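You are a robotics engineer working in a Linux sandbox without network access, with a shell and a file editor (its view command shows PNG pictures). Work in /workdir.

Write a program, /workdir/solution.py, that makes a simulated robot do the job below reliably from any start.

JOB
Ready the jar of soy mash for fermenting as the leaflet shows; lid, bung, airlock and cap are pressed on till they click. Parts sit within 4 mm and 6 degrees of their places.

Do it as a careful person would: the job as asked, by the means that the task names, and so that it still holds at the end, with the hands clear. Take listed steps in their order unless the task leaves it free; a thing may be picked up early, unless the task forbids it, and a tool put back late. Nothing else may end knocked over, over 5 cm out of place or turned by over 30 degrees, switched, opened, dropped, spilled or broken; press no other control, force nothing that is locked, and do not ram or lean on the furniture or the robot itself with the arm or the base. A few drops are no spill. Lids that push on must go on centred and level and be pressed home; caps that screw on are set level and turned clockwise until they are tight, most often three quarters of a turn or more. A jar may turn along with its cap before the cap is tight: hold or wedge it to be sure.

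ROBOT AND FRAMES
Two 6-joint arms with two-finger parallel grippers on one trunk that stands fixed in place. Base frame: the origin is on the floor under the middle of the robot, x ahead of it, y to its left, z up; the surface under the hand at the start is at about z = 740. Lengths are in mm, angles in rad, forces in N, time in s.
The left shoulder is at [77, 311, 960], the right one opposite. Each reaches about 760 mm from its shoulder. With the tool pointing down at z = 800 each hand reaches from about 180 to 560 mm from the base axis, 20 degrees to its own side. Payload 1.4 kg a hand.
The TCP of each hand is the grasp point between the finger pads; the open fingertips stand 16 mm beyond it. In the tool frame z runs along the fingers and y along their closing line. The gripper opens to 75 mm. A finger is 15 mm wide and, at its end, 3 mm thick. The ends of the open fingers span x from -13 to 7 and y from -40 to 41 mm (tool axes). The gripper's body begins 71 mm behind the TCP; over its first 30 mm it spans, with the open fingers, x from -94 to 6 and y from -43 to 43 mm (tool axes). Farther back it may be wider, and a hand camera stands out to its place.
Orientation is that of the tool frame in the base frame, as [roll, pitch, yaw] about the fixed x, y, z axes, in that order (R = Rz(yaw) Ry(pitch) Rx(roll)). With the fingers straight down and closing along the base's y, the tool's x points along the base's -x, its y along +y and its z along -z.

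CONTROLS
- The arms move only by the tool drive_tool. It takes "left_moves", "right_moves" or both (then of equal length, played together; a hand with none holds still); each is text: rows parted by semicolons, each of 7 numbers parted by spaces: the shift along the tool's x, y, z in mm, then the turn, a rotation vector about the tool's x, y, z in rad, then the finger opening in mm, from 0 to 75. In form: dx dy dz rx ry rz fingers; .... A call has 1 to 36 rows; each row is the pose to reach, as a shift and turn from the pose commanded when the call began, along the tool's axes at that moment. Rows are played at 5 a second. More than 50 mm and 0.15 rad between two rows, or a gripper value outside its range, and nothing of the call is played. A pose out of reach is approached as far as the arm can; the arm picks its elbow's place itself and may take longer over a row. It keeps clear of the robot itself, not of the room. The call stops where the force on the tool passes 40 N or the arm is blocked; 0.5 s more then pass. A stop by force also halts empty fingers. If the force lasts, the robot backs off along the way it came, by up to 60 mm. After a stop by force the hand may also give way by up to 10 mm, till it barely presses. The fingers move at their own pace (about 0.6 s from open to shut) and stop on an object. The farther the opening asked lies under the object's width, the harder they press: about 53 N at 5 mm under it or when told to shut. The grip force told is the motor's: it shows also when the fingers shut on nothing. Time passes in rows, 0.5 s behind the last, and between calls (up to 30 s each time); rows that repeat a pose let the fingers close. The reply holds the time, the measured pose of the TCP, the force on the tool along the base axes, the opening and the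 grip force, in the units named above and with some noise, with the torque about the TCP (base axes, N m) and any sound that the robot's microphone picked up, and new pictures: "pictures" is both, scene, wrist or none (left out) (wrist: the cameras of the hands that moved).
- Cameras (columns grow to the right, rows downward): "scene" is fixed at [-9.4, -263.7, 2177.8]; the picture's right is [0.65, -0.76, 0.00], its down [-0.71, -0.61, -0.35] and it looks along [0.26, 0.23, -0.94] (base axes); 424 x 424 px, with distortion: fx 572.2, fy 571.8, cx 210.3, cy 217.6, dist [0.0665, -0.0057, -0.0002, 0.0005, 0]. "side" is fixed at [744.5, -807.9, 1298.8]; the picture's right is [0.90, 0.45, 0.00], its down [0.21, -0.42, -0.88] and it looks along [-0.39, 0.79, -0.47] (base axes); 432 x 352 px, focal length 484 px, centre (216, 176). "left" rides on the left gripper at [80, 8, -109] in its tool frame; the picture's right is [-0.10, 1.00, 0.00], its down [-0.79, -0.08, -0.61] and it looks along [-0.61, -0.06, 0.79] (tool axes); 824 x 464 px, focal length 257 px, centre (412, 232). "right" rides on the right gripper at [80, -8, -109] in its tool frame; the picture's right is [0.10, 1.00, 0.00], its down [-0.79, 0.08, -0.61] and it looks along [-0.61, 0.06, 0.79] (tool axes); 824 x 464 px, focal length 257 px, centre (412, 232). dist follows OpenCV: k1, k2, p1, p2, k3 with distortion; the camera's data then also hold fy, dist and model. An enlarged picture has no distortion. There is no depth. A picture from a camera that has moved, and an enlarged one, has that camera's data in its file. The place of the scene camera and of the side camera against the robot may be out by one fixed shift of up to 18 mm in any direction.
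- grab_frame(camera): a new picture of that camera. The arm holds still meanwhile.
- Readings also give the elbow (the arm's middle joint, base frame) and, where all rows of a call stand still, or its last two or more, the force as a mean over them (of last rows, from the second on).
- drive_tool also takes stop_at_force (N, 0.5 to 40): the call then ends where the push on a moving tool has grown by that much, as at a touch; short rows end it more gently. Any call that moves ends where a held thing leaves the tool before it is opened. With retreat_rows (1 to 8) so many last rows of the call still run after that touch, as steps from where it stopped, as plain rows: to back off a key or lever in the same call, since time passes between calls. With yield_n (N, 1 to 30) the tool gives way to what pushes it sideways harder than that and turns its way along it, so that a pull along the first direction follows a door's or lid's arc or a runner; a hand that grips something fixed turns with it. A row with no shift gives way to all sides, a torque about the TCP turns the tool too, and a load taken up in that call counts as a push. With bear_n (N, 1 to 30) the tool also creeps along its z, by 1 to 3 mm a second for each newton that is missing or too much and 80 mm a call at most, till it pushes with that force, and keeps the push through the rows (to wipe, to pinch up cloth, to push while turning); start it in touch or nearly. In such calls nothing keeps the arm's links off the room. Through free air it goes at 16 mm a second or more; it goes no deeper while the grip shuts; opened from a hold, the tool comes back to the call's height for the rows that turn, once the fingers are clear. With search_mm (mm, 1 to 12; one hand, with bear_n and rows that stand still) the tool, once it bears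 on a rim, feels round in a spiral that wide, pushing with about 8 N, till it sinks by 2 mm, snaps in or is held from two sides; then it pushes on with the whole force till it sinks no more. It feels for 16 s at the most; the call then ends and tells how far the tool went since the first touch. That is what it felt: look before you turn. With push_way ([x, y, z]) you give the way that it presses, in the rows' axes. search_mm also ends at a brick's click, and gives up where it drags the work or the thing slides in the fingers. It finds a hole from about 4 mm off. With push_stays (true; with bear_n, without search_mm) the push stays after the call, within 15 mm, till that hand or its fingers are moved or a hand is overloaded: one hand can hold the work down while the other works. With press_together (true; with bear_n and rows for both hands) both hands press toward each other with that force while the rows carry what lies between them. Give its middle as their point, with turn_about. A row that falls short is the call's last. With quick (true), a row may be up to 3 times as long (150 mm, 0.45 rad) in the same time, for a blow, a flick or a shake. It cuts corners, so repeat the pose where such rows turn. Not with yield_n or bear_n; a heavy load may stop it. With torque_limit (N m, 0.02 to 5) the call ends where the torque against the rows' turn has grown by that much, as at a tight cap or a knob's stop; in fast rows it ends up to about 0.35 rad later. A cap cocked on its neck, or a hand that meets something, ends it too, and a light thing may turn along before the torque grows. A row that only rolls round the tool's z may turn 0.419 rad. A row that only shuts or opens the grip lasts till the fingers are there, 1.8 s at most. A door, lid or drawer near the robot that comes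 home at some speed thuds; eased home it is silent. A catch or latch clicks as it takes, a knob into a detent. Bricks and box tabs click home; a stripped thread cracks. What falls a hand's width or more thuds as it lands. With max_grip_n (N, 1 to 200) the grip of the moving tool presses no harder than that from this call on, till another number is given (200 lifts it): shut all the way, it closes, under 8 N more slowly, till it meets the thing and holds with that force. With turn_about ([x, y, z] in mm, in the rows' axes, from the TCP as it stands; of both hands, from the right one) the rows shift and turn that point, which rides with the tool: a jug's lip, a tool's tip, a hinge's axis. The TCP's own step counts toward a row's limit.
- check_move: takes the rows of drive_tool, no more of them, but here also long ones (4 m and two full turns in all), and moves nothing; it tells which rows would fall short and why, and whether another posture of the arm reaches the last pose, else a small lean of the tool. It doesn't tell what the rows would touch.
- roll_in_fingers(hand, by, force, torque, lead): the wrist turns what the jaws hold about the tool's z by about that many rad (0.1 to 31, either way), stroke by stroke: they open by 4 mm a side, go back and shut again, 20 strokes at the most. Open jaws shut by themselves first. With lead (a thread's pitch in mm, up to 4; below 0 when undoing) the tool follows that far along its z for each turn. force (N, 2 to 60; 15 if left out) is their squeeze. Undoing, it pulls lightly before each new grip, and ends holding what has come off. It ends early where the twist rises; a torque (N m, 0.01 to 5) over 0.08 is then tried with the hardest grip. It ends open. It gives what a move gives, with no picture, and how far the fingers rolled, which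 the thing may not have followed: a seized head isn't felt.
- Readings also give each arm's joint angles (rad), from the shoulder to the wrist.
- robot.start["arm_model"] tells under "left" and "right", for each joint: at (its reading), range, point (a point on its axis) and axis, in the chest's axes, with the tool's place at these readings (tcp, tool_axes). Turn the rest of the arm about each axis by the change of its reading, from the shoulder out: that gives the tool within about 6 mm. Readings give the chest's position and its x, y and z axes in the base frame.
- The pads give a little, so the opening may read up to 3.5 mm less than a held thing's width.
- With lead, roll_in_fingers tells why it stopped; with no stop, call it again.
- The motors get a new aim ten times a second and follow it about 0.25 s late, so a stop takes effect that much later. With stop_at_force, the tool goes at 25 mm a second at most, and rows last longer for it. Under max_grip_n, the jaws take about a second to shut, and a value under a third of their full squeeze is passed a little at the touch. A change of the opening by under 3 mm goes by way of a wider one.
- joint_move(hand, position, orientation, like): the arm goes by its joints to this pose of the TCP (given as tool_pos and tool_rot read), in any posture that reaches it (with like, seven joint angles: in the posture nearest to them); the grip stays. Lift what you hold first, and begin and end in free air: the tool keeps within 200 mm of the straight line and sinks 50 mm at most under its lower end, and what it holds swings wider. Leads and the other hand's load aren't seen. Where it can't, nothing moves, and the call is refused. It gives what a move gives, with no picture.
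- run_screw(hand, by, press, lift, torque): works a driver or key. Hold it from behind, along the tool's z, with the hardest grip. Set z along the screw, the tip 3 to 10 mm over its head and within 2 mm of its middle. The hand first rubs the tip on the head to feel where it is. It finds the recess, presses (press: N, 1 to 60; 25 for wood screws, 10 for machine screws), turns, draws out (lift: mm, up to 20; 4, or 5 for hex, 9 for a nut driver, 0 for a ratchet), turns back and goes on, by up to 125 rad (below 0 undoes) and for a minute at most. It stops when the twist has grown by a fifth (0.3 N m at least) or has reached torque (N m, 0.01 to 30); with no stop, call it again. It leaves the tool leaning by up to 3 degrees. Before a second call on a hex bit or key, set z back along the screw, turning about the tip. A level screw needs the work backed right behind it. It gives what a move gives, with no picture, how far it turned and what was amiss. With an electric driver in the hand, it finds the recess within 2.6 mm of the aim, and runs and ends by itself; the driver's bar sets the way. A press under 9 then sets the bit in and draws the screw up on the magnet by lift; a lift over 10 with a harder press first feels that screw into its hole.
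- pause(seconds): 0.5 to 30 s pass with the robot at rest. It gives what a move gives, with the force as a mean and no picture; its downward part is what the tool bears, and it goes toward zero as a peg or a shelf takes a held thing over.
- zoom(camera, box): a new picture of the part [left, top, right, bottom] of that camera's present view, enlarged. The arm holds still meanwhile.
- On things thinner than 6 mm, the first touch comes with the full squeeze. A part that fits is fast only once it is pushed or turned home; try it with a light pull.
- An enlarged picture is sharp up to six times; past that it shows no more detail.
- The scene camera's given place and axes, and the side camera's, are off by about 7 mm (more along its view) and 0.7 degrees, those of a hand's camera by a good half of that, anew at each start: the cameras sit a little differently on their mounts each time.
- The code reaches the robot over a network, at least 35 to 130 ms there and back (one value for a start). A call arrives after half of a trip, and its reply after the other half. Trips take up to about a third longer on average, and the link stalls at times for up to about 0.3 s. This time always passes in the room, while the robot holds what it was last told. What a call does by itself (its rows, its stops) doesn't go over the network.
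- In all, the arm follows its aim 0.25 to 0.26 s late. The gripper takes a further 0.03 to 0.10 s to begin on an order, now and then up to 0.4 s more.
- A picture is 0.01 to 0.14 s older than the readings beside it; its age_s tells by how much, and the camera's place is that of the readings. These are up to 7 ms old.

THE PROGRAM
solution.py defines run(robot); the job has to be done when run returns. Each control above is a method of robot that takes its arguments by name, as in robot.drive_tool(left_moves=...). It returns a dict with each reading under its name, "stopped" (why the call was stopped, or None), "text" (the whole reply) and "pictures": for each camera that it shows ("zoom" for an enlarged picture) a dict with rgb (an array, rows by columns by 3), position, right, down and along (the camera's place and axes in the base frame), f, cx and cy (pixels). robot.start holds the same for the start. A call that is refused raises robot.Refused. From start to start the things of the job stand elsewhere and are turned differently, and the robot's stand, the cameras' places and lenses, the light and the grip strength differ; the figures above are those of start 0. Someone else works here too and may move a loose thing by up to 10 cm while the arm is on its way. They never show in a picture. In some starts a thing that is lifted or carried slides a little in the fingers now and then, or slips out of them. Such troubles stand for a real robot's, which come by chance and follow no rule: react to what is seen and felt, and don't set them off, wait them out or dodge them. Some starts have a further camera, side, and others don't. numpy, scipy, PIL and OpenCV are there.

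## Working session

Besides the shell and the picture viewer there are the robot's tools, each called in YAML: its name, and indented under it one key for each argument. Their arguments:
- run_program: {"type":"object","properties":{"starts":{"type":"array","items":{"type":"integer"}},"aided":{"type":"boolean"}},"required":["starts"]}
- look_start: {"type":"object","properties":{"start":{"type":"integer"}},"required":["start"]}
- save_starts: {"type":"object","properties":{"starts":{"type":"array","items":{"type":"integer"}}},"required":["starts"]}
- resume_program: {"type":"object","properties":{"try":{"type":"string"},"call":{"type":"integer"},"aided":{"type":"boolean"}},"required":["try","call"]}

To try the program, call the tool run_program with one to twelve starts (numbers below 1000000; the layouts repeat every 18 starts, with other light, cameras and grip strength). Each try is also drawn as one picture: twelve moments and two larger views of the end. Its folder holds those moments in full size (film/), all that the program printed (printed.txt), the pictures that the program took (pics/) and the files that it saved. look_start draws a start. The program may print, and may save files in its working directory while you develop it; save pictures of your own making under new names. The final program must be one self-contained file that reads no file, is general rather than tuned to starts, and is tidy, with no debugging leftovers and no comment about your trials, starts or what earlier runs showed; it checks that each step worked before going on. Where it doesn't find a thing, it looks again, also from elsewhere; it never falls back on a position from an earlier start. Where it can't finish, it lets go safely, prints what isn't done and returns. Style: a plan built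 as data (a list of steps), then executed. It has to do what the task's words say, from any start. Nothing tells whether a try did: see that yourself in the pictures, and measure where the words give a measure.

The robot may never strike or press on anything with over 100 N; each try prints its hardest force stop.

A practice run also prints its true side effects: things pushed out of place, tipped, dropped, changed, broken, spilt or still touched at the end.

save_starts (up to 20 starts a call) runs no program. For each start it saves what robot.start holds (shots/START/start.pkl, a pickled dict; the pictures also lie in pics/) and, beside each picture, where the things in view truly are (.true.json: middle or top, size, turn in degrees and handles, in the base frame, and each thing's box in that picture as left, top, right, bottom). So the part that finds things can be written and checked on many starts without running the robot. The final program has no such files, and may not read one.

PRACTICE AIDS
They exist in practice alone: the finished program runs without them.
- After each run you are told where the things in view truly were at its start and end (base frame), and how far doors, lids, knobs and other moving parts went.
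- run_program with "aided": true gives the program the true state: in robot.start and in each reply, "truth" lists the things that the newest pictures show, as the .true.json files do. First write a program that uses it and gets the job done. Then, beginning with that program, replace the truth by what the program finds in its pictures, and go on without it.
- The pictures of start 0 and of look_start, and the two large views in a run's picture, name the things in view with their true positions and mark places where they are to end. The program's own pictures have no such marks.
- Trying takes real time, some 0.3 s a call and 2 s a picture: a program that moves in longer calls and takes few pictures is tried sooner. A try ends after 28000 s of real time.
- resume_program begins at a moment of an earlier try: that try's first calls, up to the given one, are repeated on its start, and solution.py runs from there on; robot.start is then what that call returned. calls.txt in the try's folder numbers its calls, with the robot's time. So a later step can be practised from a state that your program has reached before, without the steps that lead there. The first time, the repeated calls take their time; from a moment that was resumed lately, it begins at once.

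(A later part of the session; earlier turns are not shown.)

```bash
cd /workdir && cat src/60_bench.py src/70_planning.py
```

```text
# ---------------------------------------------------------------------------------- the bench

HOVER = 45
TOUCHING = -1000  # added to the margin of a way that would touch something


def raised(tool, height=HOVER):
    """A tool pose, lifted in the plane between its jaws."""
    jaws = tool.rotation[:, 1]
    return tool.moved(height * unit(UP - jaws * jaws[2]))


def clearance(cloud, tools, obstacles):
    """For each tool pose, the room that a cloud of points has to spare; farther from the fingertips it needs more."""
    points = np.array([tool.outward(cloud) for tool in tools])
    gaps = points[..., 2] - TABLE
    for body, pose in obstacles:
        gaps = np.minimum(gaps, body.distance(pose.inward(points)))
    return (gaps - 1 - 0.05 * np.maximum(16 - cloud[:, 2], 0)).min(1)


def route_margin(tools, gaps):
    """How much more room a way has than is wanted, which grows with the distance from its ends."""
    places = np.array([tool.position for tool in tools])
    from_ends = length(places - places[[0, -1], None])
    wanted = gaps[[0, -1], None] + 0.15 * from_ends
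    touches = (gaps < np.minimum(wanted[0], 0)) & (from_ends.min(0) > 12)
    return (gaps - wanted.min(0).clip(max=25)).min() + TOUCHING * touches.any()


def zoom_box(view, points, margin):
    """The part of a picture that holds some points and a margin in mm, enlarged six times at the most."""
    pixels = view.project(points)[0].clip(0, view.size)
    low, high = pixels.min(0), pixels.max(0)
    half = np.clip(((high - low + 2 * margin / view.grain(points.mean(0))) / view.size).max(), 1 / 6, 1) * view.size / 2
    middle = np.clip((low + high) / 2, half, view.size - half)
    return [round(float(value)) for value in (*(middle - half), *(middle + half))]


class Bench:
    """Knows where everything is, looks with the cameras and moves the arms clear of it all."""

    SEARCH_ORDER = [LID, PLATE, RING, *WEIGHTS, CAP, FLOAT, BUNG, HIGH_POST, LOW_POST, AIRLOCK, THERMOMETER]

    def __init__(self, robot):
        self.robot = robot
        self.arms = [Arm(robot, side) for side in ("left", "right")]
        self.scene = FixedRig(robot.start["pictures"]["scene"])
        self.calibration = Calibration([self.scene] + [arm.rig for arm in self.arms])
        self.marks, self.fixtures, self.done = {}, [], []
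        self.overview = None

    def other(self, arm):
        return self.arms[self.arms[0] is arm]

    def pose(self, thing):
        for arm in self.arms:
            if arm.load is thing:
                return arm.tool * arm.load_seat
        return self.marks[thing].pose

    def obstacles(self, without=None):
        return TRUNK + self.fixtures + [(GLASS if thing is JAR else thing.shape, self.pose(thing))
                                        for thing in self.marks if thing is not without]

    def screens(self, without=None):
        return [(thing.shape, self.pose(thing)) for thing in self.marks if thing is not without and not thing.clear]

    def adjust(self):
        self.calibration.adjust()
        self.fixtures = self.overview.fixtures()

    def survey(self):
        """Parks the arms and finds everything anew from above."""
        self.park()
        self.overview = survey = Survey(take_overview(self.robot, self.scene))
        survey.find_boards()
        self.find_assembly(survey)
        for thing in self.SEARCH_ORDER:
            if thing is RING:
                survey.find_leaflet()
            if thing not in self.marks:
                match = survey.search(thing.shape, thing.colour.likeness(survey.tints), thing.rests)
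                if match is not NO_MATCH:
                    self.enter(thing, survey.landmark(thing.shape, match.pose), match)
        self.adjust()

    def enter(self, thing, mark, match):
        self.marks[thing] = mark
        self.calibration.add(self.overview.view, mark, match)
        self.overview.strike(thing.shape, match.pose)
        self.overview.view.screens.append((thing.shape, mark.pose))

    def find_assembly(self, survey):
        """Finds the jar by the topmost of its wide parts, and its sleeve; forgets what lay on the table."""
        seats = {JAR: 0.0}
        for step in self.done:
            seats[step.part] = seats.get(step.base, 0) + step.seat
        top = [thing for thing in seats if thing.shape.radius > 50][-1]
        likeness = survey.around(self.pose(JAR).at(seats[top]), 190) if self.done else JAR.colour.likeness(survey.tints)
        match = survey.search(top.shape, likeness, [0], TABLE + seats[top] + top.shape.corners[:, 1].min())
        if match is NO_MATCH:
            raise Setback("the jar is not to be seen")
        height = seats[top] + top.shape.middle
        jar = Pose(survey.view.at_height(survey.view.project(match.pose.at(top.shape.middle))[0], TABLE + height) - height * UP)
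        self.marks = {arm.load: self.marks[arm.load] for arm in self.arms if arm.load}
        self.marks.update({thing: Landmark(Pose(jar.at(seat)), 3, 1.5, 0.02) for thing, seat in seats.items()})
        self.marks[JAR] = Landmark(jar, 20 if top is JAR else 3, 0.5, 0.003)
        self.enter(top, self.marks[top], match)
        survey.strike(GLASS, jar)
        match = survey.search_sleeve(jar)
        if match is not NO_MATCH:
            place = jar.position + SLEEVE_OFFSET * unit((match.pose.position - jar.position) * [1, 1, 0])
            self.enter(SLEEVE, Landmark(Pose(place), 20, 0.5, 0.003), match)

    def frame(self, arm):
        """The geometry of the picture that a hand's camera would take now."""
        return View(self.robot.start["pictures"][arm.side], arm.rig, arm.posture)

    def photograph(self, arm, box):
        return View(self.robot.zoom(camera=arm.side, box=box)["pictures"]["zoom"], arm.rig, arm.posture)

    def calibrate(self):
        """Seats each hand's camera by its fingertips, and has it look over the table from several sides."""
        for arm in self.arms:
            tips = arm.tool.outward(np.vstack([Fingers(arm.width).section(side, 0) for side in (1, -1)]))
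            shift = find_fingertips(self.photograph(arm, zoom_box(self.frame(arm), tips, 20)), arm.tool, arm.width)
            if shift is not None:
                arm.rig.rough_seat = arm.rig.rough_seat.moved(shift @ arm.tool.rotation)
            for x, y, azimuth, pitch in (420, 330, 0, 12), (340, 260, 15, 30), (420, 170, -35, 28):
                self.move(arm, Pose([x, y * arm.outward, 940], tool_rotation(azimuth * arm.outward * DEGREE, pitch * DEGREE)))
                self.look(arm)
            self.move(arm, arm.parking)

    def look(self, arm, wanted=(), slack=0.0):
        """Measures all that a hand's camera shows around the wanted things, and gives what it found."""
        frame = self.frame(arm)
        box = [0, 0, *frame.size.tolist()]
        if wanted:
            box = zoom_box(frame, np.vstack([self.pose(thing).outward(thing.shape.skin) for thing in wanted]), 8 + slack)
        view = self.photograph(arm, box)
        hands = [(Fingers(hand.width), hand.tool) for hand in self.arms] + hand_screens(self.other(arm).tool)
        found = []
        for thing in sorted(self.marks, key=lambda thing: (thing not in wanted, -thing.shape.size)):
            view.screens = hands + self.screens(without=thing)
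            if self.sight(view, thing, thing in wanted, slack):
                found.append(thing)
                if len(found) < 3 and not wanted:
                    self.adjust()
        self.adjust()
        return found

    def sight(self, view, thing, wanted, slack):
        """Measures one thing in a picture. A wanted thing that is not where it was gets a new landmark."""
        mark, shape = self.marks[thing], thing.shape
        if view.grain(mark.pose.at(shape.middle)) > shape.size / 14 or view.shows(mark.pose.outward(shape.skin)).mean() < (0.15 if wanted else 0.5):
            return False
        covariance, ray = self.calibration.uncertainty(view, mark), unit(mark.pose.position - view.pose.position)
        spread, slack = np.sqrt(covariance.diagonal()), slack * wanted
        match = find_shape(view, shape, mark.pose, min(3 * spread[:3].max() + slack, 45),
                           np.sqrt(ray @ covariance[:3, :3] @ ray) + slack / 4, np.median(spread[3:]))
        if match.quality < (0.4 if wanted else 0.55):
            return False
        if self.calibration.surprise(view, mark, match) > 30:
            if not wanted:
                return False
            self.marks[thing] = mark = Landmark(mark.pose, 20, *np.maximum(mark.spread[2:4], 0 if thing in (JAR, SLEEVE) else [2, 0.1]))
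        self.calibration.add(view, mark, match)
        return True

    def lift(self, arm, least):
        """Raises a hand straight up, until it and its load are clear of all things."""
        tools = [raised(arm.tool, min(height, HOVER)).moved(UP * max(height - HOVER, 0)) for height in range(least, 140, 5)]
        tools = list(itertools.takewhile(lambda tool: arm.reach(tool) is not None, tools)) or tools[:1]
        gaps = clearance(arm.cloud, tools, self.obstacles(without=arm.load))
        arm.glide(tools[np.argmax(gaps.clip(max=18))], 6)

    def route(self, arm, goal, joints):
        """The margin and the stations of the lowest way to a pose that keeps an arm and its load well clear."""
        other, cloud = self.other(arm), arm.cloud
        surroundings, links = (self.obstacles(without=arm.load), [(HAND, other.tool)]), other.chain.links(other.true_joints)
        best, most = None, -np.inf
        for detour, level in itertools.product(([], [arm.chain.solve(arm.parking)]), TABLE + np.arange(0, 360, 40)):
            up, over = (arm.chain.inverse(pose.moved(UP * max(level - pose.position[2], 0)), near)[0]
                        for pose, near in ((arm.tool, arm.true_joints), (goal, joints)))
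            legs = list(itertools.pairwise([arm.true_joints, up, *detour, over, joints]))
            path = np.vstack([np.linspace(start, end, int(length((end - start) * arm.LEVERS) / 12) + 2) for start, end in legs])
            tools = [arm.chain.lay_out(between)[0] for between in path]
            gaps = [clearance(cloud, tools, obstacles) for obstacles in surroundings]
            gaps.append(np.array([arm.elbow_room(between, links) for between in path]))
            margin = min(route_margin(tools, some) for some in gaps)
            if margin > most + 1:
                best, most = [end for start, end in legs if abs(end - start).max() > 0.005], margin
            if most > -2:
                break
        return most, best

    def move(self, arm, goal, make_way=True):
        """Takes a hand to a pose; the other hand is parked if it is in the way."""
        joints = arm.chain.solve(goal)
        if joints is None:
            raise Setback(f"the {arm.side} arm cannot reach that far")
        if abs(joints - arm.true_joints).max() < 0.025:
            return
        margin, stations = self.route(arm, goal, joints)
        if margin < TOUCHING / 2 and make_way:
            self.move(self.other(arm), self.other(arm).parking, make_way=False)
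            margin, stations = self.route(arm, goal, joints)
        if margin < TOUCHING / 2 and goal is not arm.parking:
            raise Setback(f"the {arm.side} arm has no clear way")
        arm.travel(stations)

    def park(self):
        for arm in sorted(self.arms, key=lambda arm: -arm.tool.position[2]):
            self.move(arm, arm.parking)
# ---------------------------------------------------------------------------------- planning

GAPE = 10.0  # by how much the fingers stand wider than a part, before they take it
AWKWARD = 12.0  # the cost from which it may pay to lay a part down and take it anew


@dataclass(frozen=True, eq=False)
class Hold:
    """A way to hold a part: at a site, with the tool pitched against the part's axis."""

    site: Site
    pitch: float

    def tool(self, pose, spin):
        rotation = pose.rotation @ tool_rotation(spin, self.pitch)
        return Pose(pose.at(self.site.height) + rotation @ ([0, self.site.aside, 0] - GRIP_POINT), rotation)


@dataclass
class Transfer:
    """Which arm takes a part how, and the tool's poses where it picks it up and lets it go."""

    cost: float
    arm: Arm
    hold: Hold
    pick: Pose
    place: Pose
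    final: bool = True


def possible_holds(part):
    """The holds in which only the pads touch the part."""
    holds = [Hold(site, pitch * DEGREE) for site in part.sites for pitch in range(-180, 180, 6)]
    lifted = Pose(UP * 1000)
    return [hold for hold in holds
            if clearance(hand_cloud(hold.site.width + GAPE), [hold.tool(lifted, 0.0)], [(part.shape, lifted)])[0] > 0]


def rate_holds(bench, arm, part, pose, holds, gape=GAPE, hover=HOVER):
    """For each hold that can be had with a part at a pose: its cost and the tool's pose, at the best spin."""
    spins = np.arctan2(pose.axis[1], pose.axis[0]) + np.arange(30) * 12 * DEGREE
    obstacles = [(body, frame) for body, frame in bench.obstacles(without=part)
                 if length(frame.position - pose.position) < 260 + body.size]
    rated = {}
    for hold in holds:
        tools, costs = [], []
        for tool in (hold.tool(pose, spin) for spin in spins):
            if tool.axis[2] > -0.2 or abs(tool.rotation[2, 1]) > 0.45:
                continue
            joints = arm.reach(tool)
            above = None if joints is None else arm.reach(raised(tool, hover))
            if above is not None:
                spare = np.minimum(arm.chain.spare(joints), arm.chain.spare(above)).clip(0.05)
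                tools.append(tool)
                costs.append(((0.15 / spare) ** 2).sum() + 0.4 * (joints[4] - np.pi / 2) ** 2 + 0.2 * joints[5] ** 2
                             + (tool.rotation[2, 1] / 0.3) ** 2 + (min(tool.position[1] * arm.outward - 50, 0) / 120) ** 2)
        if tools:
            cloud = hand_cloud(hold.site.width + gape)
            gaps = clearance(cloud, tools + [raised(tool, 20) for tool in tools], obstacles).reshape(2, -1).min(0)
            costs = np.where(gaps > 0, costs + 4 / (2 + abs(gaps)), np.inf)
            if np.isfinite(costs.min()):
                rated[hold] = costs.min(), tools[costs.argmin()]
    return rated


def over_base(bench, step, height):
    """The upright pose of a step's part over the mouth of its base, with its foot at a height."""
    return Pose(bench.pose(step.base).at(step.entry) + UP * (height - step.entry))


def staging_poses(bench, arm, part):
    """Poses in which a part could be laid down on bare table, to be taken anew."""
    obstacles = bench.obstacles(without=part)
    places = [np.array([x, y * arm.outward, TABLE]) for x in (280, 330, 380, 430) for y in range(0, 560, 40)]
    room = [min(body.distance(frame.inward(place + 8 * UP + 55 * heading(np.arange(12) * np.pi / 6))).min()
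                for body, frame in obstacles) for place in places]
    places = [place for place, gap in zip(places, room) if gap > 25]
    places.sort(key=lambda place: length(place - [340, 330 * arm.outward, TABLE]))
    return [resting(part.shape, place, axis, TABLE + 1) for place in places[:12:3] for axis in rest_axes(part.rests)]


def rate_places(bench, arm, step, holds):
    """For each hold in which an arm can do a step: its cost and the tool's pose where the part may be let go."""
    rated = rate_holds(bench, arm, step.part, over_base(bench, step, step.seat + step.slide), holds, 6, step.depth + 35)
    return {hold: (cost + hold.site.cost + ((hold.pitch - 0.6) / 0.35) ** 2, tool) for hold, (cost, tool) in rated.items()}


def plan_transfer(bench, step):
    """The best way to bring a part to its place; if no one hold serves at both ends, to a better pose on the table."""
    part, holds = step.part, possible_holds(step.part)
    places = {arm: rate_places(bench, arm, step, holds) for arm in bench.arms}
    transfers = [Transfer(cost + places[arm][hold][0], arm, hold, tool, places[arm][hold][1]) for arm in bench.arms
                 for hold, (cost, tool) in rate_holds(bench, arm, part, bench.pose(part), places[arm]).items()]
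    for arm in bench.arms if all(transfer.cost > AWKWARD for transfer in transfers) else []:
        picks = rate_holds(bench, arm, part, bench.pose(part), holds)
        for pose in staging_poses(bench, arm, part) if picks else []:
            onward = [cost + places[heir][hold][0] for heir in bench.arms
                      for hold, (cost, _) in rate_holds(bench, heir, part, pose, places[heir]).items()]
            for hold, (cost, tool) in (rate_holds(bench, arm, part, pose, picks) if onward else {}).items():
                cost += picks[hold][0] + min(onward) + AWKWARD / 2
                transfers.append(Transfer(cost, arm, hold, picks[hold][1], tool, final=False))
    if not transfers:
        raise Setback(f"the {part.name} cannot be taken as it lies")
    return min(transfers, key=lambda transfer: transfer.cost)


def watch_post(bench, step, transfer):
    """A pose for the free hand from which it sees the part meet its base, across the working hand's view."""
    watcher, shape = bench.other(transfer.arm), step.part.shape
    held, base = over_base(bench, step, step.entry + 3), bench.pose(step.base)
    working = transfer.place.moved(UP * (step.depth + 3))
    mouth = step.base.shape.skin[step.base.shape.skin[:, 2] > 0.7 * step.base.shape.height]
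    points = np.vstack([held.outward(shape.skin), base.outward(mouth)])
    screens = [(body, pose) for body, pose in bench.screens(without=step.part) if body is not step.base.shape]
    screens += hand_screens(working) + [(Fingers(transfer.hold.site.width), working)]
    passed = transfer.place, working, transfer.arm.tool, raised(working)
    obstacles = bench.obstacles() + [(HAND, tool) for tool in passed]
    links = np.vstack([transfer.arm.chain.links(transfer.arm.chain.inverse(tool, transfer.arm.true_joints)[0]) for tool in passed])
    own_view = unit((held.position - (working * transfer.arm.rig.seat).position) * [1, 1, 0])
    posts = []
    for azimuth, elevation, distance in itertools.product(np.arange(-110, 21, 10) * DEGREE * watcher.outward,
                                                          np.array([18, 28, 38]) * DEGREE, (300, 360)):
        eye = held.position - distance * (heading(azimuth) * np.cos(elevation) - UP * np.sin(elevation))
        rotation = tool_rotation(azimuth, 58 * DEGREE - elevation)
        tool = Pose(eye - rotation @ watcher.rig.seat.position, rotation)
        joints = watcher.reach(tool)
        if joints is None or min(clearance(hand_cloud(75), [tool], obstacles)[0], watcher.elbow_room(joints, links)) < 20:
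            continue
        hidden = np.any([body.hides(pose.inward(eye), pose.inward(points)) for body, pose in screens], 0)
        seen = np.prod([1.1 - share.mean() for share in np.split(hidden, [len(shape.skin)])])
        across = length(np.cross(own_view, heading(azimuth)))
        posts.append((seen * across * np.cos(elevation) - distance / 2000 - length(tool.position - watcher.tool.position) / 5000, tool))
    if not posts:
        raise Setback(f"there is no place from which to watch the {step.base.name}")
    return max(posts, key=lambda post: post[0])[1]
```

```bash
cd /workdir && cat src/80_work.py src/90_run.py
```

```text
# ---------------------------------------------------------------------------------- the work

def take(bench, step):
    """Measures a part from close by and picks it up; gives the transfer that this begins."""
    part = step.part
    for thing in part, step.base:
        if thing not in bench.marks:
            raise Setback(f"the {thing.name} is not to be seen")
    for _ in range(4):
        transfer, before = plan_transfer(bench, step), bench.pose(part)
        arm = transfer.arm
        arm.opening = 75.0
        bench.move(arm, raised(transfer.pick))
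        if part not in bench.look(arm, [part], slack=12):
            raise Setback(f"the {part.name} is not where it was")
        change = misfit(before, bench.pose(part))
        if length(change[:3]) < 6 and length(change[3:]) < 6 * DEGREE:
            break
    tool, site = transfer.pick.carried(before, bench.pose(part)), transfer.hold.site
    arm.opening = site.width + GAPE
    arm.glide(raised(tool, 30))
    arm.glide(tool, 5)
    arm.settle(tool, GRIP_POINT, 1.0)
    if not arm.grips(site):
        raise Setback(f"the fingers missed the {part.name}")
    arm.load, arm.load_seat, arm.hold = part, arm.tool.inverse() * bench.pose(part), transfer.hold
    lift_load(bench, arm)
    return transfer


def lift_load(bench, arm):
    """Lifts the load clear of all things; one that does not come along is let go."""
    part = arm.load
    if not arm.comes_loose():
        release(bench, arm)
        raise Setback(f"the {part.name} is stuck")
    bench.lift(arm, 25)


def resume(bench, step):
    """The transfer that goes on with a part still in a hand; None if there is no such part."""
    for arm in bench.arms:
        if arm.load:
            for cost, tool in rate_places(bench, arm, step, [arm.hold]).values():
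                return Transfer(cost, arm, arm.hold, arm.tool, tool)
            put_aside(bench, arm)
    return None


def release(bench, arm):
    """Lets go of the load and lifts the hand off it."""
    bench.marks[arm.load] = Landmark(bench.pose(arm.load), 5, 5, 0.15)
    arm.load = None
    arm.set_fingers(arm.width + 8)
    bench.lift(arm, 30)


def lay_down(bench, arm, tool):
    bench.move(arm, raised(tool))
    arm.glide(tool, 5)
    release(bench, arm)


def put_aside(bench, arm):
    """Lays the load on bare table."""
    places = [place for pose in staging_poses(bench, arm, arm.load)
              for place in rate_holds(bench, arm, arm.load, pose, [arm.hold]).values()]
    if not places:
        raise Setback(f"there is no room for the {arm.load.name}")
    lay_down(bench, arm, min(places, key=lambda place: place[0])[1])


def watch(bench, arm, step, slack):
    """Measures the held part and its base with both hands' cameras."""
    bench.marks[step.part] = Landmark(bench.pose(step.part), 1.5 + slack / 4, 1.5 + slack / 4, (2 + slack / 2) * DEGREE)
    found = []
    for hand in arm, bench.other(arm):
        found += bench.look(hand, [step.part, step.base], slack)
        arm.load_seat = arm.tool.inverse() * bench.marks[step.part].pose
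    for thing in step.part, step.base:
        if thing not in found:
            raise Setback(f"the {thing.name} is not to be seen")


def tool_for(bench, arm, pose):
    """The tool pose that brings the load to a pose."""
    return arm.tool.carried(bench.pose(arm.load), pose)


def align(bench, arm, step):
    """Brings the held part upright and centred, just over the mouth of its base."""
    for _ in range(6):
        goal = tool_for(bench, arm, over_base(bench, step, step.entry + 3))
        if length(goal.position - arm.tool.position) > 4:
            arm.glide(goal, 4)
        arm.settle(goal, arm.load_seat.position)
        watch(bench, arm, step, 0)
        miss = misfit(bench.pose(step.part), over_base(bench, step, step.entry + 3))
        if length(miss[:2]) < 0.7 and -4 < miss[2] < 2.2 and length(miss[3:]) < 2.5 * DEGREE:
            return
    raise Setback(f"the {step.part.name} does not come into line")


def lower(bench, arm, step):
    """Lowers the held part into its base, as far as there is room for the fingers; tells whether it went in."""
    heights = np.linspace(step.seat + step.slide, step.seat, int(step.slide) + 1)
    tools = [tool_for(bench, arm, over_base(bench, step, height)) for height in heights]
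    fits = clearance(hand_cloud(arm.width + 9), tools, bench.obstacles(without=step.part)) > 0
    goal = tools[max(np.cumprod(fits).sum() - 1, 0)]
    depth = arm.tool.position[2] - goal.position[2]
    arm.dip(min(depth, 8))
    if depth > 10:
        arm.glide(goal, 3)
    return arm.tool.position[2] - goal.position[2] < max(0.45 * depth, 4)


def press_home(arm, clicks):
    """Presses harder each time, until one more click has been heard."""
    for force in 10, 15, 20, 24:
        if arm.clicks == clicks:
            with contextlib.suppress(Setback):
                arm.press(force)
    return arm.clicks > clicks


def insert(bench, step, transfer):
    """Carries the held part to its base, puts it home and lets go."""
    arm = transfer.arm
    bench.move(arm, transfer.place.moved(UP * (step.depth + 25)))
    bench.move(bench.other(arm), watch_post(bench, step, transfer))
    watch(bench, arm, step, 12)
    arm.glide(tool_for(bench, arm, over_base(bench, step, step.entry + 14)))
    for _ in range(3):
        align(bench, arm, step)
        clicks = arm.clicks
        if lower(bench, arm, step) and (not step.clicks or press_home(arm, clicks)) or not arm.comes_loose():
            return release(bench, arm)
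        arm.glide(tool_for(bench, arm, over_base(bench, step, step.entry + 10)), 4)
        watch(bench, arm, step, 5)
    raise Setback(f"the {step.part.name} does not go in")


def check(bench, step):
    """Measures whether a part sits in its place; a no is measured twice."""
    for arms in bench.arms, bench.arms[::-1]:
        bench.marks[step.part] = Landmark(over_base(bench, step, step.seat), 2.5, 3, 0.06)
        found = [thing for arm in arms for thing in bench.look(arm, [step.part, step.base], 5)]
        miss = misfit(bench.pose(step.part), over_base(bench, step, step.seat))
        if step.part in found and length(miss[:2]) < 4 and abs(miss[2]) < 3 and length(miss[3:]) < 5 * DEGREE:
            return True
    if step.part not in found:
        raise Setback(f"the {step.part.name} is not to be seen in its place")
    return False


def fit(bench, step):
    """Does one step of the plan."""
    for _ in range(4):
        transfer = resume(bench, step) or take(bench, step)
        if not transfer.final:
            lay_down(bench, transfer.arm, transfer.place)
            continue
        insert(bench, step, transfer)
        if check(bench, step):
            return
    raise Setback(f"the {step.part.name} does not stay in its place")


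def withdraw(bench):
    """Frees the hands after a setback. A part that is still well held stays in its hand."""
    for arm in bench.arms:
        if arm.load and not arm.grips(arm.hold.site):
            bench.marks.pop(arm.load)
            arm.load = None
        if arm.load:
            lift_load(bench, arm)
            continue
        if arm.opening == 0:
            arm.set_fingers(arm.width + 8)
        bench.lift(arm, 10)
def carry_out(bench):
    """Works through the plan. After a setback it withdraws, looks over the whole table again and goes on."""
    setbacks = 0
    while len(bench.done) < len(PLAN) and setbacks < 4:
        step = PLAN[len(bench.done)]
        try:
            if setbacks:
                withdraw(bench)
                bench.survey()
            fit(bench, step)
            bench.done.append(step)
            setbacks = 0
        except Setback as setback:
            print(f"Setback: {setback}.")
            setbacks += 1
    bench.park()


def run(robot):
    bench = Bench(robot)
    bench.survey()
    bench.calibrate()
    carry_out(bench)
```

```bash
cd /workdir && cat src/10_geometry.py src/30_cameras.py src/35_world.py src/40_survey.py
```

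```text
"""Readies the jar of soy mash for fermenting, part by part, as its leaflet shows.

Every part is a body of revolution, so its pose is measured by fitting its outline to a picture.
The same sightings calibrate arms and cameras. Lengths are in mm, angles in rad, forces in N.
"""
import contextlib
import itertools
from dataclasses import dataclass

import cv2
import numpy as np
from scipy.ndimage import gaussian_filter1d
from scipy.spatial import cKDTree
from scipy.spatial.transform import Rotation

UP = np.array([0.0, 0.0, 1.0])
DEGREE = np.pi / 180
TABLE = 740.0


class Setback(Exception):
    """An attempt at a step did not work out."""


# ---------------------------------------------------------------------------------- geometry

def length(vector):
    return np.linalg.norm(vector, axis=-1)


def unit(vector):
    return vector / np.maximum(length(vector), 1e-12)[..., None]


def skew(v):
    return np.array([[0, -v[2], v[1]], [v[2], 0, -v[0]], [-v[1], v[0], 0]])


def turn(vector):
    """The rotation matrix of a rotation vector."""
    return cv2.Rodrigues(np.array(vector, float))[0]


def turn_vector(matrix):
    return Rotation.from_matrix(matrix).as_rotvec()


def angle_about(axis, start, end):
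    return np.arctan2(axis @ skew(start) @ end, start @ end - (start @ axis) * (end @ axis))


def swing(start, end):
    """The rotation vector of the shortest turn from one direction to another."""
    normal = skew(start) @ end
    if length(normal) < 1e-9:
        return np.zeros(3) if start @ end > 0 else np.pi * unit(np.cross(start, [0.6, 0.8, 0.0]))
    return unit(normal) * np.arctan2(length(normal), start @ end)


def heading(angle):
    return np.stack([np.cos(angle), np.sin(angle), 0.0 * angle], -1)


class Pose:
    """A rigid frame. A part's frame has its origin at its foot and its z along its axis."""

    def __init__(self, position, rotation=np.eye(3)):
        self.position = np.array(position, float)
        self.rotation = rotation

    @staticmethod
    def along(position, axis):
        return Pose(position, turn(swing(UP, axis)))

    @property
    def axis(self):
        return self.rotation[:, 2]

    @property
    def tilt(self):
        return length(swing(UP, self.axis))

    def __mul__(self, other):
        return Pose(self.outward(other.position), self.rotation @ other.rotation)

    def inverse(self):
        return Pose(-self.position @ self.rotation, self.rotation.T)

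    def outward(self, points):
        return np.asarray(points) @ self.rotation.T + self.position

    def inward(self, points):
        return (points - self.position) @ self.rotation

    def at(self, height):
        return self.position + height * self.axis

    def moved(self, shift, spin=(0, 0, 0)):
        return Pose(self.position + shift, turn(spin) @ self.rotation)

    def step_to(self, other):
        """The shift and the rotation vector that lead to another pose."""
        return np.r_[other.position - self.position, turn_vector(other.rotation @ self.rotation.T)]

    def carried(self, start, end):
        """This pose, moved along with a part that goes from one pose to another without spinning."""
        rotation = turn(swing(start.axis, end.axis))
        return Pose(end.position + rotation @ (self.position - start.position), rotation @ self.rotation)

    def toward(self, other, share):
        step = share * self.step_to(other)
        return self.moved(step[:3], step[3:])


def tool_rotation(azimuth, pitch):
    """The tool pointing down, then raised by pitch toward the azimuth; its jaws close level."""
    return turn(azimuth * UP) @ turn([0, -pitch, 0]) @ np.diag([-1.0, 1.0, -1.0])


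class Chain:
    """The kinematics of one arm, as the robot describes them."""

    JOINTS = [0, 1, 3, 4, 5, 6]
    WEIGHTS = np.array([1, 1, 1, 200, 200, 200.0])

    def __init__(self, start, side):
        model = start["arm_model"][side]
        chest = np.array(start["chest position"])
        self.rest = np.array(model["at"])[self.JOINTS]
        self.limits = np.array(model["range"])[self.JOINTS].T
        self.points = np.array(model["point"])[self.JOINTS] + chest
        self.axes = unit(np.array(model["axis"])[self.JOINTS])
        self.tool = Pose(model["tcp"] + chest, Rotation.from_matrix(np.transpose(model["tool_axes"])).as_matrix())

    def lay_out(self, joints):
        """The tool's pose, and each joint's axis with a point on it."""
        rotation, shift = np.eye(3), np.zeros(3)
        axes, points = np.empty((6, 3)), np.empty((6, 3))
        for i, angle in enumerate(joints - self.rest):
            axes[i], points[i] = rotation @ self.axes[i], rotation @ self.points[i] + shift
            rotation = rotation @ turn(self.axes[i] * angle)
            shift = points[i] - rotation @ self.points[i]
        return Pose(shift, rotation) * self.tool, axes, points

    def forward(self, joints, point=np.zeros(3)):
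        """The tool's pose, and the Jacobian of a point that rides with it."""
        tool, axes, points = self.lay_out(joints)
        return tool, np.vstack([np.cross(axes, tool.outward(point) - points).T, axes.T])

    def links(self, joints):
        """Points along the arm, from the shoulder to the hand."""
        points = self.lay_out(joints)[2][[1, 2, 3, 5]]
        return np.linspace(points[:-1], points[1:], 9).reshape(-1, 3)

    def inverse(self, goal, joints):
        """The joint angles nearest to a tool pose, and by how much they miss it."""
        for _ in range(40):
            tool, jacobian = self.forward(joints)
            miss = tool.step_to(goal) * self.WEIGHTS
            jacobian = jacobian * self.WEIGHTS[:, None]
            step = np.linalg.solve(jacobian.T @ jacobian + 30 * np.eye(6), jacobian.T @ miss)
            moved = np.clip(joints + step * min(1, 0.4 / max(abs(step).max(), 1e-9)), *self.limits)
            if abs(moved - joints).max() < 2e-5:
                break
            joints = moved
        return joints, length(miss)

    def solve(self, goal):
        """The joint angles for a tool pose with the elbow up, in closed form; None if it is out of reach."""
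        (waist, hinge, _, _, yaw, roll), points = self.axes, self.points
        wrist = points[5] + roll * ((points[4] - points[5]) @ roll)
        target = goal.outward(self.tool.inward(wrist)) - points[0]
        swivel = angle_about(waist, wrist - points[0], target)
        back = turn(-swivel * waist)
        rotation = back @ goal.rotation @ self.tool.rotation.T
        pointing = rotation @ roll
        across = unit(skew(hinge) @ pointing) * np.sign(yaw @ skew(hinge) @ roll)
        pitch = angle_about(hinge, yaw, across)
        pitched = turn(pitch * hinge)
        upper, fore = points[2] - points[1], points[3] - points[2]
        span = back @ target + points[0] - pitched @ (wrist - points[3]) - points[1]
        cosine = (span @ span - upper @ upper - fore @ fore) / (2 * length(upper) * length(fore))
        if abs(cosine) > 1:
            return None
        elbow = np.arccos(cosine) - angle_about(hinge, upper, fore)
        shoulder = angle_about(hinge, upper + turn(elbow * hinge) @ fore, span)
        joints = self.rest + [swivel, shoulder, elbow, pitch - shoulder - elbow,
                              angle_about(across, pitched @ roll, pointing), angle_about(pointing, across, rotation @ yaw)]
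        return (joints + np.pi) % (2 * np.pi) - np.pi

    def spare(self, joints):
        """How far each joint is from its limits; the elbow must stay somewhat bent."""
        return np.minimum(joints - self.limits[0] - [0, 0, 0.45, 0, 0, 0], self.limits[1] - joints)
# ---------------------------------------------------------------------------------- calibration

def stated_pose(picture):
    axes = np.transpose([picture["right"], picture["down"], picture["along"]])
    return Pose(picture["position"], Rotation.from_matrix(axes).as_matrix())


class FixedRig:
    """A fixed camera. Its unknowns are a shift and a turn against its stated pose."""

    UNSTEADINESS = np.r_[[0.3] * 3, [0.02 * DEGREE] * 3]

    def __init__(self, picture):
        self.stated = stated_pose(picture)
        self.usual = np.zeros(6)
        self.spread = np.r_[[12.0] * 3, [0.6 * DEGREE] * 3]
        self.values = self.usual.copy()

    def camera(self, _posture):
        """The camera's true pose, and how that changes with the unknowns."""
        return self.stated.moved(self.values[:3], self.values[3:]), np.eye(6)


class ArmRig:
    """An arm with its camera. Its unknowns are each joint's zero, sag and play, and the camera's seat.

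    A posture is a pair: the joint angles as read, and the way (+1 or -1) that each joint moved last.
    """

    UNSTEADINESS = np.r_[[0.7] * 3, [0.25 * DEGREE] * 3]

    def __init__(self, start, side):
        self.chain = Chain(start, side)
        tool = Pose(start[side + "_tool_pos"], Rotation.from_euler("xyz", start[side + "_tool_rot"]).as_matrix())
        self.rough_seat = tool.inverse() * stated_pose(start["pictures"][side])
        zero, zero_spread = np.zeros(6), np.array([0.5, 0.4, 0.4, 2.2, 2.2, 2.2]) * DEGREE
        sag, sag_spread = np.array([0, 1.2, 1.2, 2, 2, 0]) * 1e-5, np.array([0.01, 0.6, 0.6, 2, 2, 0.01]) * 1e-5
        play, play_spread = np.array([2, 0, 0, 0, 0, 0]) * 1e-3, np.array([1, 0.5, 0.5, 1, 1.5, 1.5]) * 1e-3
        self.usual = np.r_[zero, sag, play, np.zeros(6)]
        self.spread = np.r_[zero_spread, sag_spread, play_spread, [0.5] * 3, [0.3 * DEGREE] * 3]
        self.values = self.usual.copy()

    @property
    def seat(self):
        return Pose(self.values[18:21], turn(self.values[21:])) * self.rough_seat

    def errors(self, joints, ways):
        """The matrix that takes zeros, sags and plays to what the joints truly have beyond their readings."""
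        levers = -self.chain.forward(joints)[1][2]
        return np.hstack([np.eye(6), np.diag(levers), -np.diag(ways)])

    def true_joints(self, joints, ways):
        return joints + self.errors(joints, ways) @ self.values[:18]

    def read_joints(self, true_joints, ways):
        guess = true_joints - self.values[:6]
        return true_joints - self.errors(guess, ways) @ self.values[:18]

    def camera(self, posture):
        """The camera's true pose, and how that changes with the unknowns."""
        errors = self.errors(*posture)
        tool, jacobian = self.chain.forward(posture[0] + errors @ self.values[:18])
        camera = tool * self.seat
        effect = np.hstack([jacobian @ errors, np.kron(np.eye(2), tool.rotation)])
        effect[:3] -= skew(camera.position - tool.position) @ effect[3:]
        return camera, effect
class Landmark:
    """A body at rest, with what was believed of its pose before any picture measured it."""

    def __init__(self, pose, sideways=20.0, height=5.0, tilt=0.3):
        self.pose = self.belief = pose
        self.spread = np.array([sideways, sideways, height, tilt, tilt, tilt])


class Calibration:
    """Estimates the rigs' unknowns, each picture's own error and the landmarks' poses from all sightings."""

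    def __init__(self, rigs):
        self.rigs, self.landmarks, self.sightings = rigs, [], {}
        self.adjust()

    @staticmethod
    def sensitivity(camera, effect, landmark):
        """How a landmark's pose before a camera changes with the rig's, the picture's and its own unknowns."""
        lever = np.eye(6)
        lever[:3, 3:] = -skew(landmark.pose.position - camera.position)
        return np.hstack([-lever @ effect, -lever, np.eye(6)])

    def uncertainty(self, view, landmark):
        """The covariance of a landmark's pose as the camera of a view would see it."""
        owners = view.rig, view, landmark
        covariance = np.diag(np.concatenate([owner.spread for owner in owners]) ** 2)
        known = np.concatenate([[owner in self.slots] * len(owner.spread) for owner in owners])
        columns = np.concatenate([self.slots[owner] for owner in owners if owner in self.slots])
        covariance[np.ix_(known, known)] = self.covariance[np.ix_(columns, columns)]
        jacobian = self.sensitivity(*view.rig.camera(view.posture), landmark)
        return jacobian @ covariance @ jacobian.T

    def surprise(self, view, landmark, match):
        """The squared distance of a match from a landmark, in standard deviations."""
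        error = misfit(landmark.pose, match.pose)
        return error @ np.linalg.solve(self.uncertainty(view, landmark) + match.covariance, error)

    def add(self, view, landmark, match):
        if landmark not in self.landmarks:
            self.landmarks.append(landmark)
        to_camera = np.kron(np.eye(2), view.pose.rotation.T)
        whitening = np.linalg.inv(np.linalg.cholesky(to_camera @ match.covariance @ to_camera.T))
        self.sightings.setdefault(view, []).append((landmark, view.pose.inverse() * match.pose, whitening))

    def adjust(self):
        """Three Gauss-Newton steps, the later ones distrusting sightings that do not fit."""
        owners = [*self.rigs, *self.sightings, *self.landmarks]
        ends = np.cumsum([len(owner.spread) for owner in owners])
        self.slots = {owner: np.arange(end - len(owner.spread), end) for owner, end in zip(owners, ends)}
        spread = np.concatenate([owner.spread for owner in owners])
        for leniency in (1e4, 50.0, 20.0):
            pull = ([rig.usual - rig.values for rig in self.rigs] + [-view.values for view in self.sightings]
                    + [misfit(mark.pose, mark.belief) for mark in self.landmarks])
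            normal, gradient = np.eye(len(spread)), np.concatenate(pull) / spread
            for view, sightings in self.sightings.items():
                camera, effect = view.rig.camera(view.posture)
                camera = camera.moved(view.values[:3], view.values[3:])
                to_camera = np.kron(np.eye(2), camera.rotation.T)
                for landmark, seen, whitening in sightings:
                    columns = np.concatenate([self.slots[owner] for owner in (view.rig, view, landmark)])
                    error = whitening @ to_camera @ misfit(landmark.pose, camera * seen)
                    jacobian = whitening @ to_camera @ self.sensitivity(camera, effect, landmark) * spread[columns]
                    trust = 1 / (1 + error @ error / leniency)
                    normal[np.ix_(columns, columns)] += trust * jacobian.T @ jacobian
                    gradient[columns] += trust * jacobian.T @ error
            step = np.linalg.solve(normal, gradient) * spread
            for owner in [*self.rigs, *self.sightings]:
                owner.values = owner.values + step[self.slots[owner]]
            for landmark in self.landmarks:
                landmark.pose = landmark.pose.moved(*step[self.slots[landmark]].reshape(2, 3))
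        self.covariance = np.linalg.inv(normal) * np.outer(spread, spread)
        for view in self.sightings:
            view.pose = view.rig.camera(view.posture)[0].moved(view.values[:3], view.values[3:])
# ---------------------------------------------------------------------------------- the table from above

WORK_AREA = np.array([[170, -640], [780, -640], [780, 580], [300, 580]], float)
BOARD_TOP = TABLE + 10


def take_overview(robot, rig):
    """One sharp picture of the work area, pieced together from enlargements by the scene camera."""
    frame = View(robot.start["pictures"]["scene"], rig)
    corners = np.vstack([np.c_[WORK_AREA, np.full(4, TABLE + height)] for height in (0, 80)])
    outline = cv2.convexHull(np.clip(frame.project(corners)[0], 0, frame.size).astype(np.float32))
    low, high = outline.min((0, 1)), outline.max((0, 1))
    scale = frame.grain(corners.mean(0)) / 0.8
    tile = frame.size / scale
    counts = np.maximum(np.ceil((high - low - 0.06 * tile) / (0.94 * tile)).astype(int), 1)
    centre = (frame.centre + 0.5 - low) * scale
    mosaic = np.zeros((*((high - low) * scale).astype(int)[::-1], 3), np.uint8)
    for cell in itertools.product(*map(range, counts)):
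        middle = (low + high) / 2 + (cell - (counts - 1) / 2) * 0.94 * tile
        first = np.clip(middle - tile / 2, 0, frame.size - tile)
        square = (first + np.array([[0, 0], [1, 0], [1, 1], [0, 1]]) * tile).astype(np.float32)
        if cv2.intersectConvexConvex(outline, square)[0] < 0.03 * tile.prod():
            continue
        piece = robot.zoom(camera="scene", box=[round(float(v)) for v in (*first, *(first + tile))])["pictures"]["zoom"]
        seen = frame.rgb[int(first[1]):int(first[1] + tile[1]), int(first[0]):int(first[0] + tile[0])]
        shrunk = cv2.resize(piece["rgb"], seen.shape[1::-1], interpolation=cv2.INTER_AREA)
        gain = 0.8 * np.median((seen + 1.0) / (shrunk + 1.0), (0, 1))
        ratio = frame.focal * scale / piece["f"]
        shift = centre - 0.5 - ratio * (np.array([piece["cx"], piece["cy"]]) - 0.5)
        cv2.warpAffine(cv2.transform(piece["rgb"], np.diag(gain)), np.c_[np.eye(2) * ratio, shift], mosaic.shape[1::-1],
                       mosaic, cv2.INTER_CUBIC, cv2.BORDER_TRANSPARENT)
    return View({"rgb": mosaic, "f": frame.focal * scale, "cx": centre[0], "cy": centre[1]}, rig)


def resting(shape, place, axis, floor):
    """The pose of a body with its middle over a place and its lowest point at a height."""
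    pose = Pose.along(place - shape.middle * axis, axis)
    return pose.moved(UP * (floor - shape.lowest(pose)[2]))


def rest_axes(tilts, count=12):
    """The directions that a thing's axis can have at these tilts."""
    return [heading(side) * np.sin(tilt * DEGREE) + UP * np.cos(tilt * DEGREE)
            for tilt in tilts for side in np.linspace(0, 2 * np.pi, count if tilt % 180 else 1, endpoint=False)]


def largest_patches(mask, least):
    """The pixels of each connected patch that has at least so many, largest first."""
    _, labels, stats, _ = cv2.connectedComponentsWithStats(mask.astype(np.uint8))
    order = 1 + np.argsort(-stats[1:, cv2.CC_STAT_AREA])
    return [np.argwhere(labels == label)[:, ::-1] for label in order if stats[label, cv2.CC_STAT_AREA] >= least]


class Survey:
    """Searches an overview for things by colour and outline. What is found is struck from the search."""

    def __init__(self, view):
        self.view, self.wood, self.paper = view, [], []
        logs = np.log(cv2.GaussianBlur(view.rgb, (0, 0), 1).astype(np.float32) + 5)
        self.tints = np.dstack([logs[..., 0] - logs[..., 1], logs[..., 2] - logs[..., 1], logs[..., 1]])
        self.free = np.zeros(view.rgb.shape[:2], np.float32)
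        self.paint(view.project(np.c_[WORK_AREA, np.full(4, TABLE)])[0], 1)
        self.grain = view.grain(np.r_[WORK_AREA.mean(0), TABLE])
        samples = self.tints[::8, ::8][self.free[::8, ::8] > 0]
        cloth = np.percentile(samples, [25, 50, 50], axis=0).diagonal()
        for _ in range(12):
            cloth = np.average(samples, 0, np.exp(-0.5 * length((samples - cloth) / [0.05, 0.05, 0.4]) ** 2))
        self.tints -= cloth
        self.ground = np.maximum(CLOTH.likeness(self.tints), WOOD.likeness(self.tints))
        table = np.vstack(largest_patches(self.thick(CLOTH.likeness(self.tints) * self.free > 0.7, 15), 20000 / self.grain ** 2))
        self.free[:] = 0
        self.paint(table, 1)

    def paint(self, pixels, value):
        cv2.fillConvexPoly(self.free, cv2.convexHull(np.round(pixels).astype(np.int32)), value)

    def thick(self, mask, width):
        """The parts of a mask that are at least so many mm wide."""
        radius = width / 2 / self.grain
        core = cv2.distanceTransform(mask.astype(np.uint8), cv2.DIST_L2, 5) > radius
        return cv2.distanceTransform((~core).astype(np.uint8), cv2.DIST_L2, 5) <= radius + 1

    def strike(self, shape, pose):
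        """Takes the place of a body from the search; a ring leaves its middle free."""
        pixels = self.view.project(pose.outward(shape.skin))[0].reshape(-1, 16, 2)
        for i in range(16):
            self.paint(pixels[:, [i - 1, i]].reshape(-1, 2), 0)

    def find_boards(self):
        wood = self.thick(~self.thick(WOOD.likeness(self.tints) * self.free < 0.4, 9), 16)
        self.wood = [cv2.convexHull(pixels.astype(np.float32))[:, 0] for pixels in largest_patches(wood, 20000 / self.grain ** 2)]

    def find_leaflet(self):
        paper = self.thick(~self.thick(WHITE.likeness(self.tints) * self.free < 0.4, 4), 7)
        for pixels in largest_patches(paper, 8000 / self.grain ** 2):
            points = self.view.at_height(pixels, TABLE)
            if np.percentile(points[:, 0], 1) > 520 and np.ptp(points[:, 1]) > 200:
                self.paint(pixels, 0)
                self.paper = [pixels[::20]]
                return

    def boards(self):
        """The wooden boards, as (box, pose) pairs."""
        rectangles = [cv2.minAreaRect(self.view.at_height(pixels, BOARD_TOP)[:, :2].astype(np.float32)) for pixels in self.wood]
        return [(Box(*sides, 20), Pose([*middle, TABLE], turn(angle * DEGREE * UP)))
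                for middle, sides, angle in rectangles if min(sides) > 120 and middle[0] < 680]

    def fixtures(self):
        """The boards, and the leaflet that leans back behind the jar, as (box, pose) pairs."""
        fixtures = self.boards()
        for pixels in self.paper:
            points = self.view.at_height(pixels, TABLE)
            front = np.percentile(points[:, 0], 1)
            across = points[points[:, 0] < front + 40, 1]
            foot = Pose([front, (across.min() + across.max()) / 2, TABLE], turn([0, 15 * DEGREE, 0]))
            fixtures.append((Box(100, np.ptp(across), 280), foot * Pose([50, 0, 140])))
        return fixtures

    def landmark(self, shape, pose):
        """A landmark for a body that was seen at a pose, set down on what lies under it."""
        pixel = self.view.project(pose.at(shape.middle))[0]
        place = self.view.at_height(pixel, TABLE + 5 + pose.at(shape.middle)[2] - shape.lowest(pose)[2])
        aside = min([board.distance(frame.inward(place) * [1, 1, 0]) for board, frame in self.boards()], default=0)
        on_board, on_table = aside <= -10, aside > shape.radius + 8
        floor = BOARD_TOP if aside < 0 else TABLE
        if (on_board or on_table) and abs(pose.axis[2]) > 0.9:
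            return Landmark(resting(shape, place, UP * np.sign(pose.axis[2]), floor), 20, 0.5, 0.005)
        return Landmark(resting(shape, place, pose.axis, floor), 20, 4, 0.25)

    def likely_places(self, shape, likeness, count):
        """The pixels around which most of a colour lies, in a patch of a body's size with bare ground about it."""
        def blur(picture, reach):
            return cv2.GaussianBlur(cv2.resize(picture, None, fx=0.25, fy=0.25, interpolation=cv2.INTER_AREA),
                                    (0, 0), reach / self.grain / 4)

        score = blur(likeness, 0.75 * shape.radius) * blur(self.ground, 1.5 * shape.size) ** 2
        peaks = np.argwhere((score == cv2.dilate(score, np.ones((7, 7), np.uint8))) & (score > 0.002))
        return 4 * peaks[np.argsort(-score[tuple(peaks.T)])[:count], ::-1] + 1.5

    def mean_at(self, picture, pixels):
        columns, rows = np.clip(np.round(pixels), 0, self.view.size - 1).astype(int).T
        return picture[rows, columns].mean()

    def best_match(self, shape, likeness, ranked, apart=True):
        """Refines the most promising poses, and keeps the one whose edges and colour agree best."""
        best, most = NO_MATCH, 0.15
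        for _, pose in sorted(ranked, key=lambda result: -result[0])[:5]:
            match = fit_edges(self.view, shape, pose, 30, 0.3)
            if match.quality < 0.4:
                continue
            inside = self.view.project(match.pose.outward(shape.filling))[0]
            _, rim, normals, _ = self.view.edges(shape, match.pose, 3)
            open_ground = np.maximum(*(self.mean_at(self.ground, rim + side * normals) for side in (4, -4))) if apart else 1
            merit = match.quality * np.sqrt(self.mean_at(likeness, inside) * open_ground) * (1.15 if match.pose.tilt < 0.5 else 1)
            if merit > most:
                best, most = match, merit
        return best

    def around(self, place, radius):
        """A map that is one within a radius of a place and zero elsewhere."""
        middle = tuple(self.view.project(place)[0].astype(int).tolist())
        return cv2.circle(np.zeros_like(self.free), middle, int(radius / self.grain), 1, -1)

    def search(self, shape, likeness, tilts, floor=TABLE + 5):
        """Finds a body that rests at one of the tilts, given how likely each pixel belongs to it."""
        likeness = (1 - self.ground) * likeness
        likeness *= self.free * np.where(self.thick(likeness > 0.2, 2.7 * shape.radius), 0.1, 1)
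        ranked = []
        for pixel in self.likely_places(shape, likeness, 6):
            place = self.view.at_height(pixel, floor + min(shape.middle, 1.2 * shape.radius))
            poses = [resting(shape, place, axis, floor) for axis in rest_axes(tilts, int(shape.size))]
            ranked += slide_outlines(self.view, shape, poses, 0.8 * shape.size, likeness)
        return self.best_match(shape, likeness, ranked)

    def search_sleeve(self, jar):
        """Finds the sleeve on its circle round the jar."""
        likeness = SLEEVE.colour.likeness(self.tints) * np.maximum(self.free, 0.5)
        poses = [Pose(jar.position + SLEEVE_OFFSET * heading(side)) for side in np.arange(60) * 6 * DEGREE]
        ranked = [slide_outlines(self.view, SLEEVE.shape, [pose], 4, likeness)[0] for pose in poses]
        return self.best_match(SLEEVE.shape, likeness, ranked, apart=False)
```

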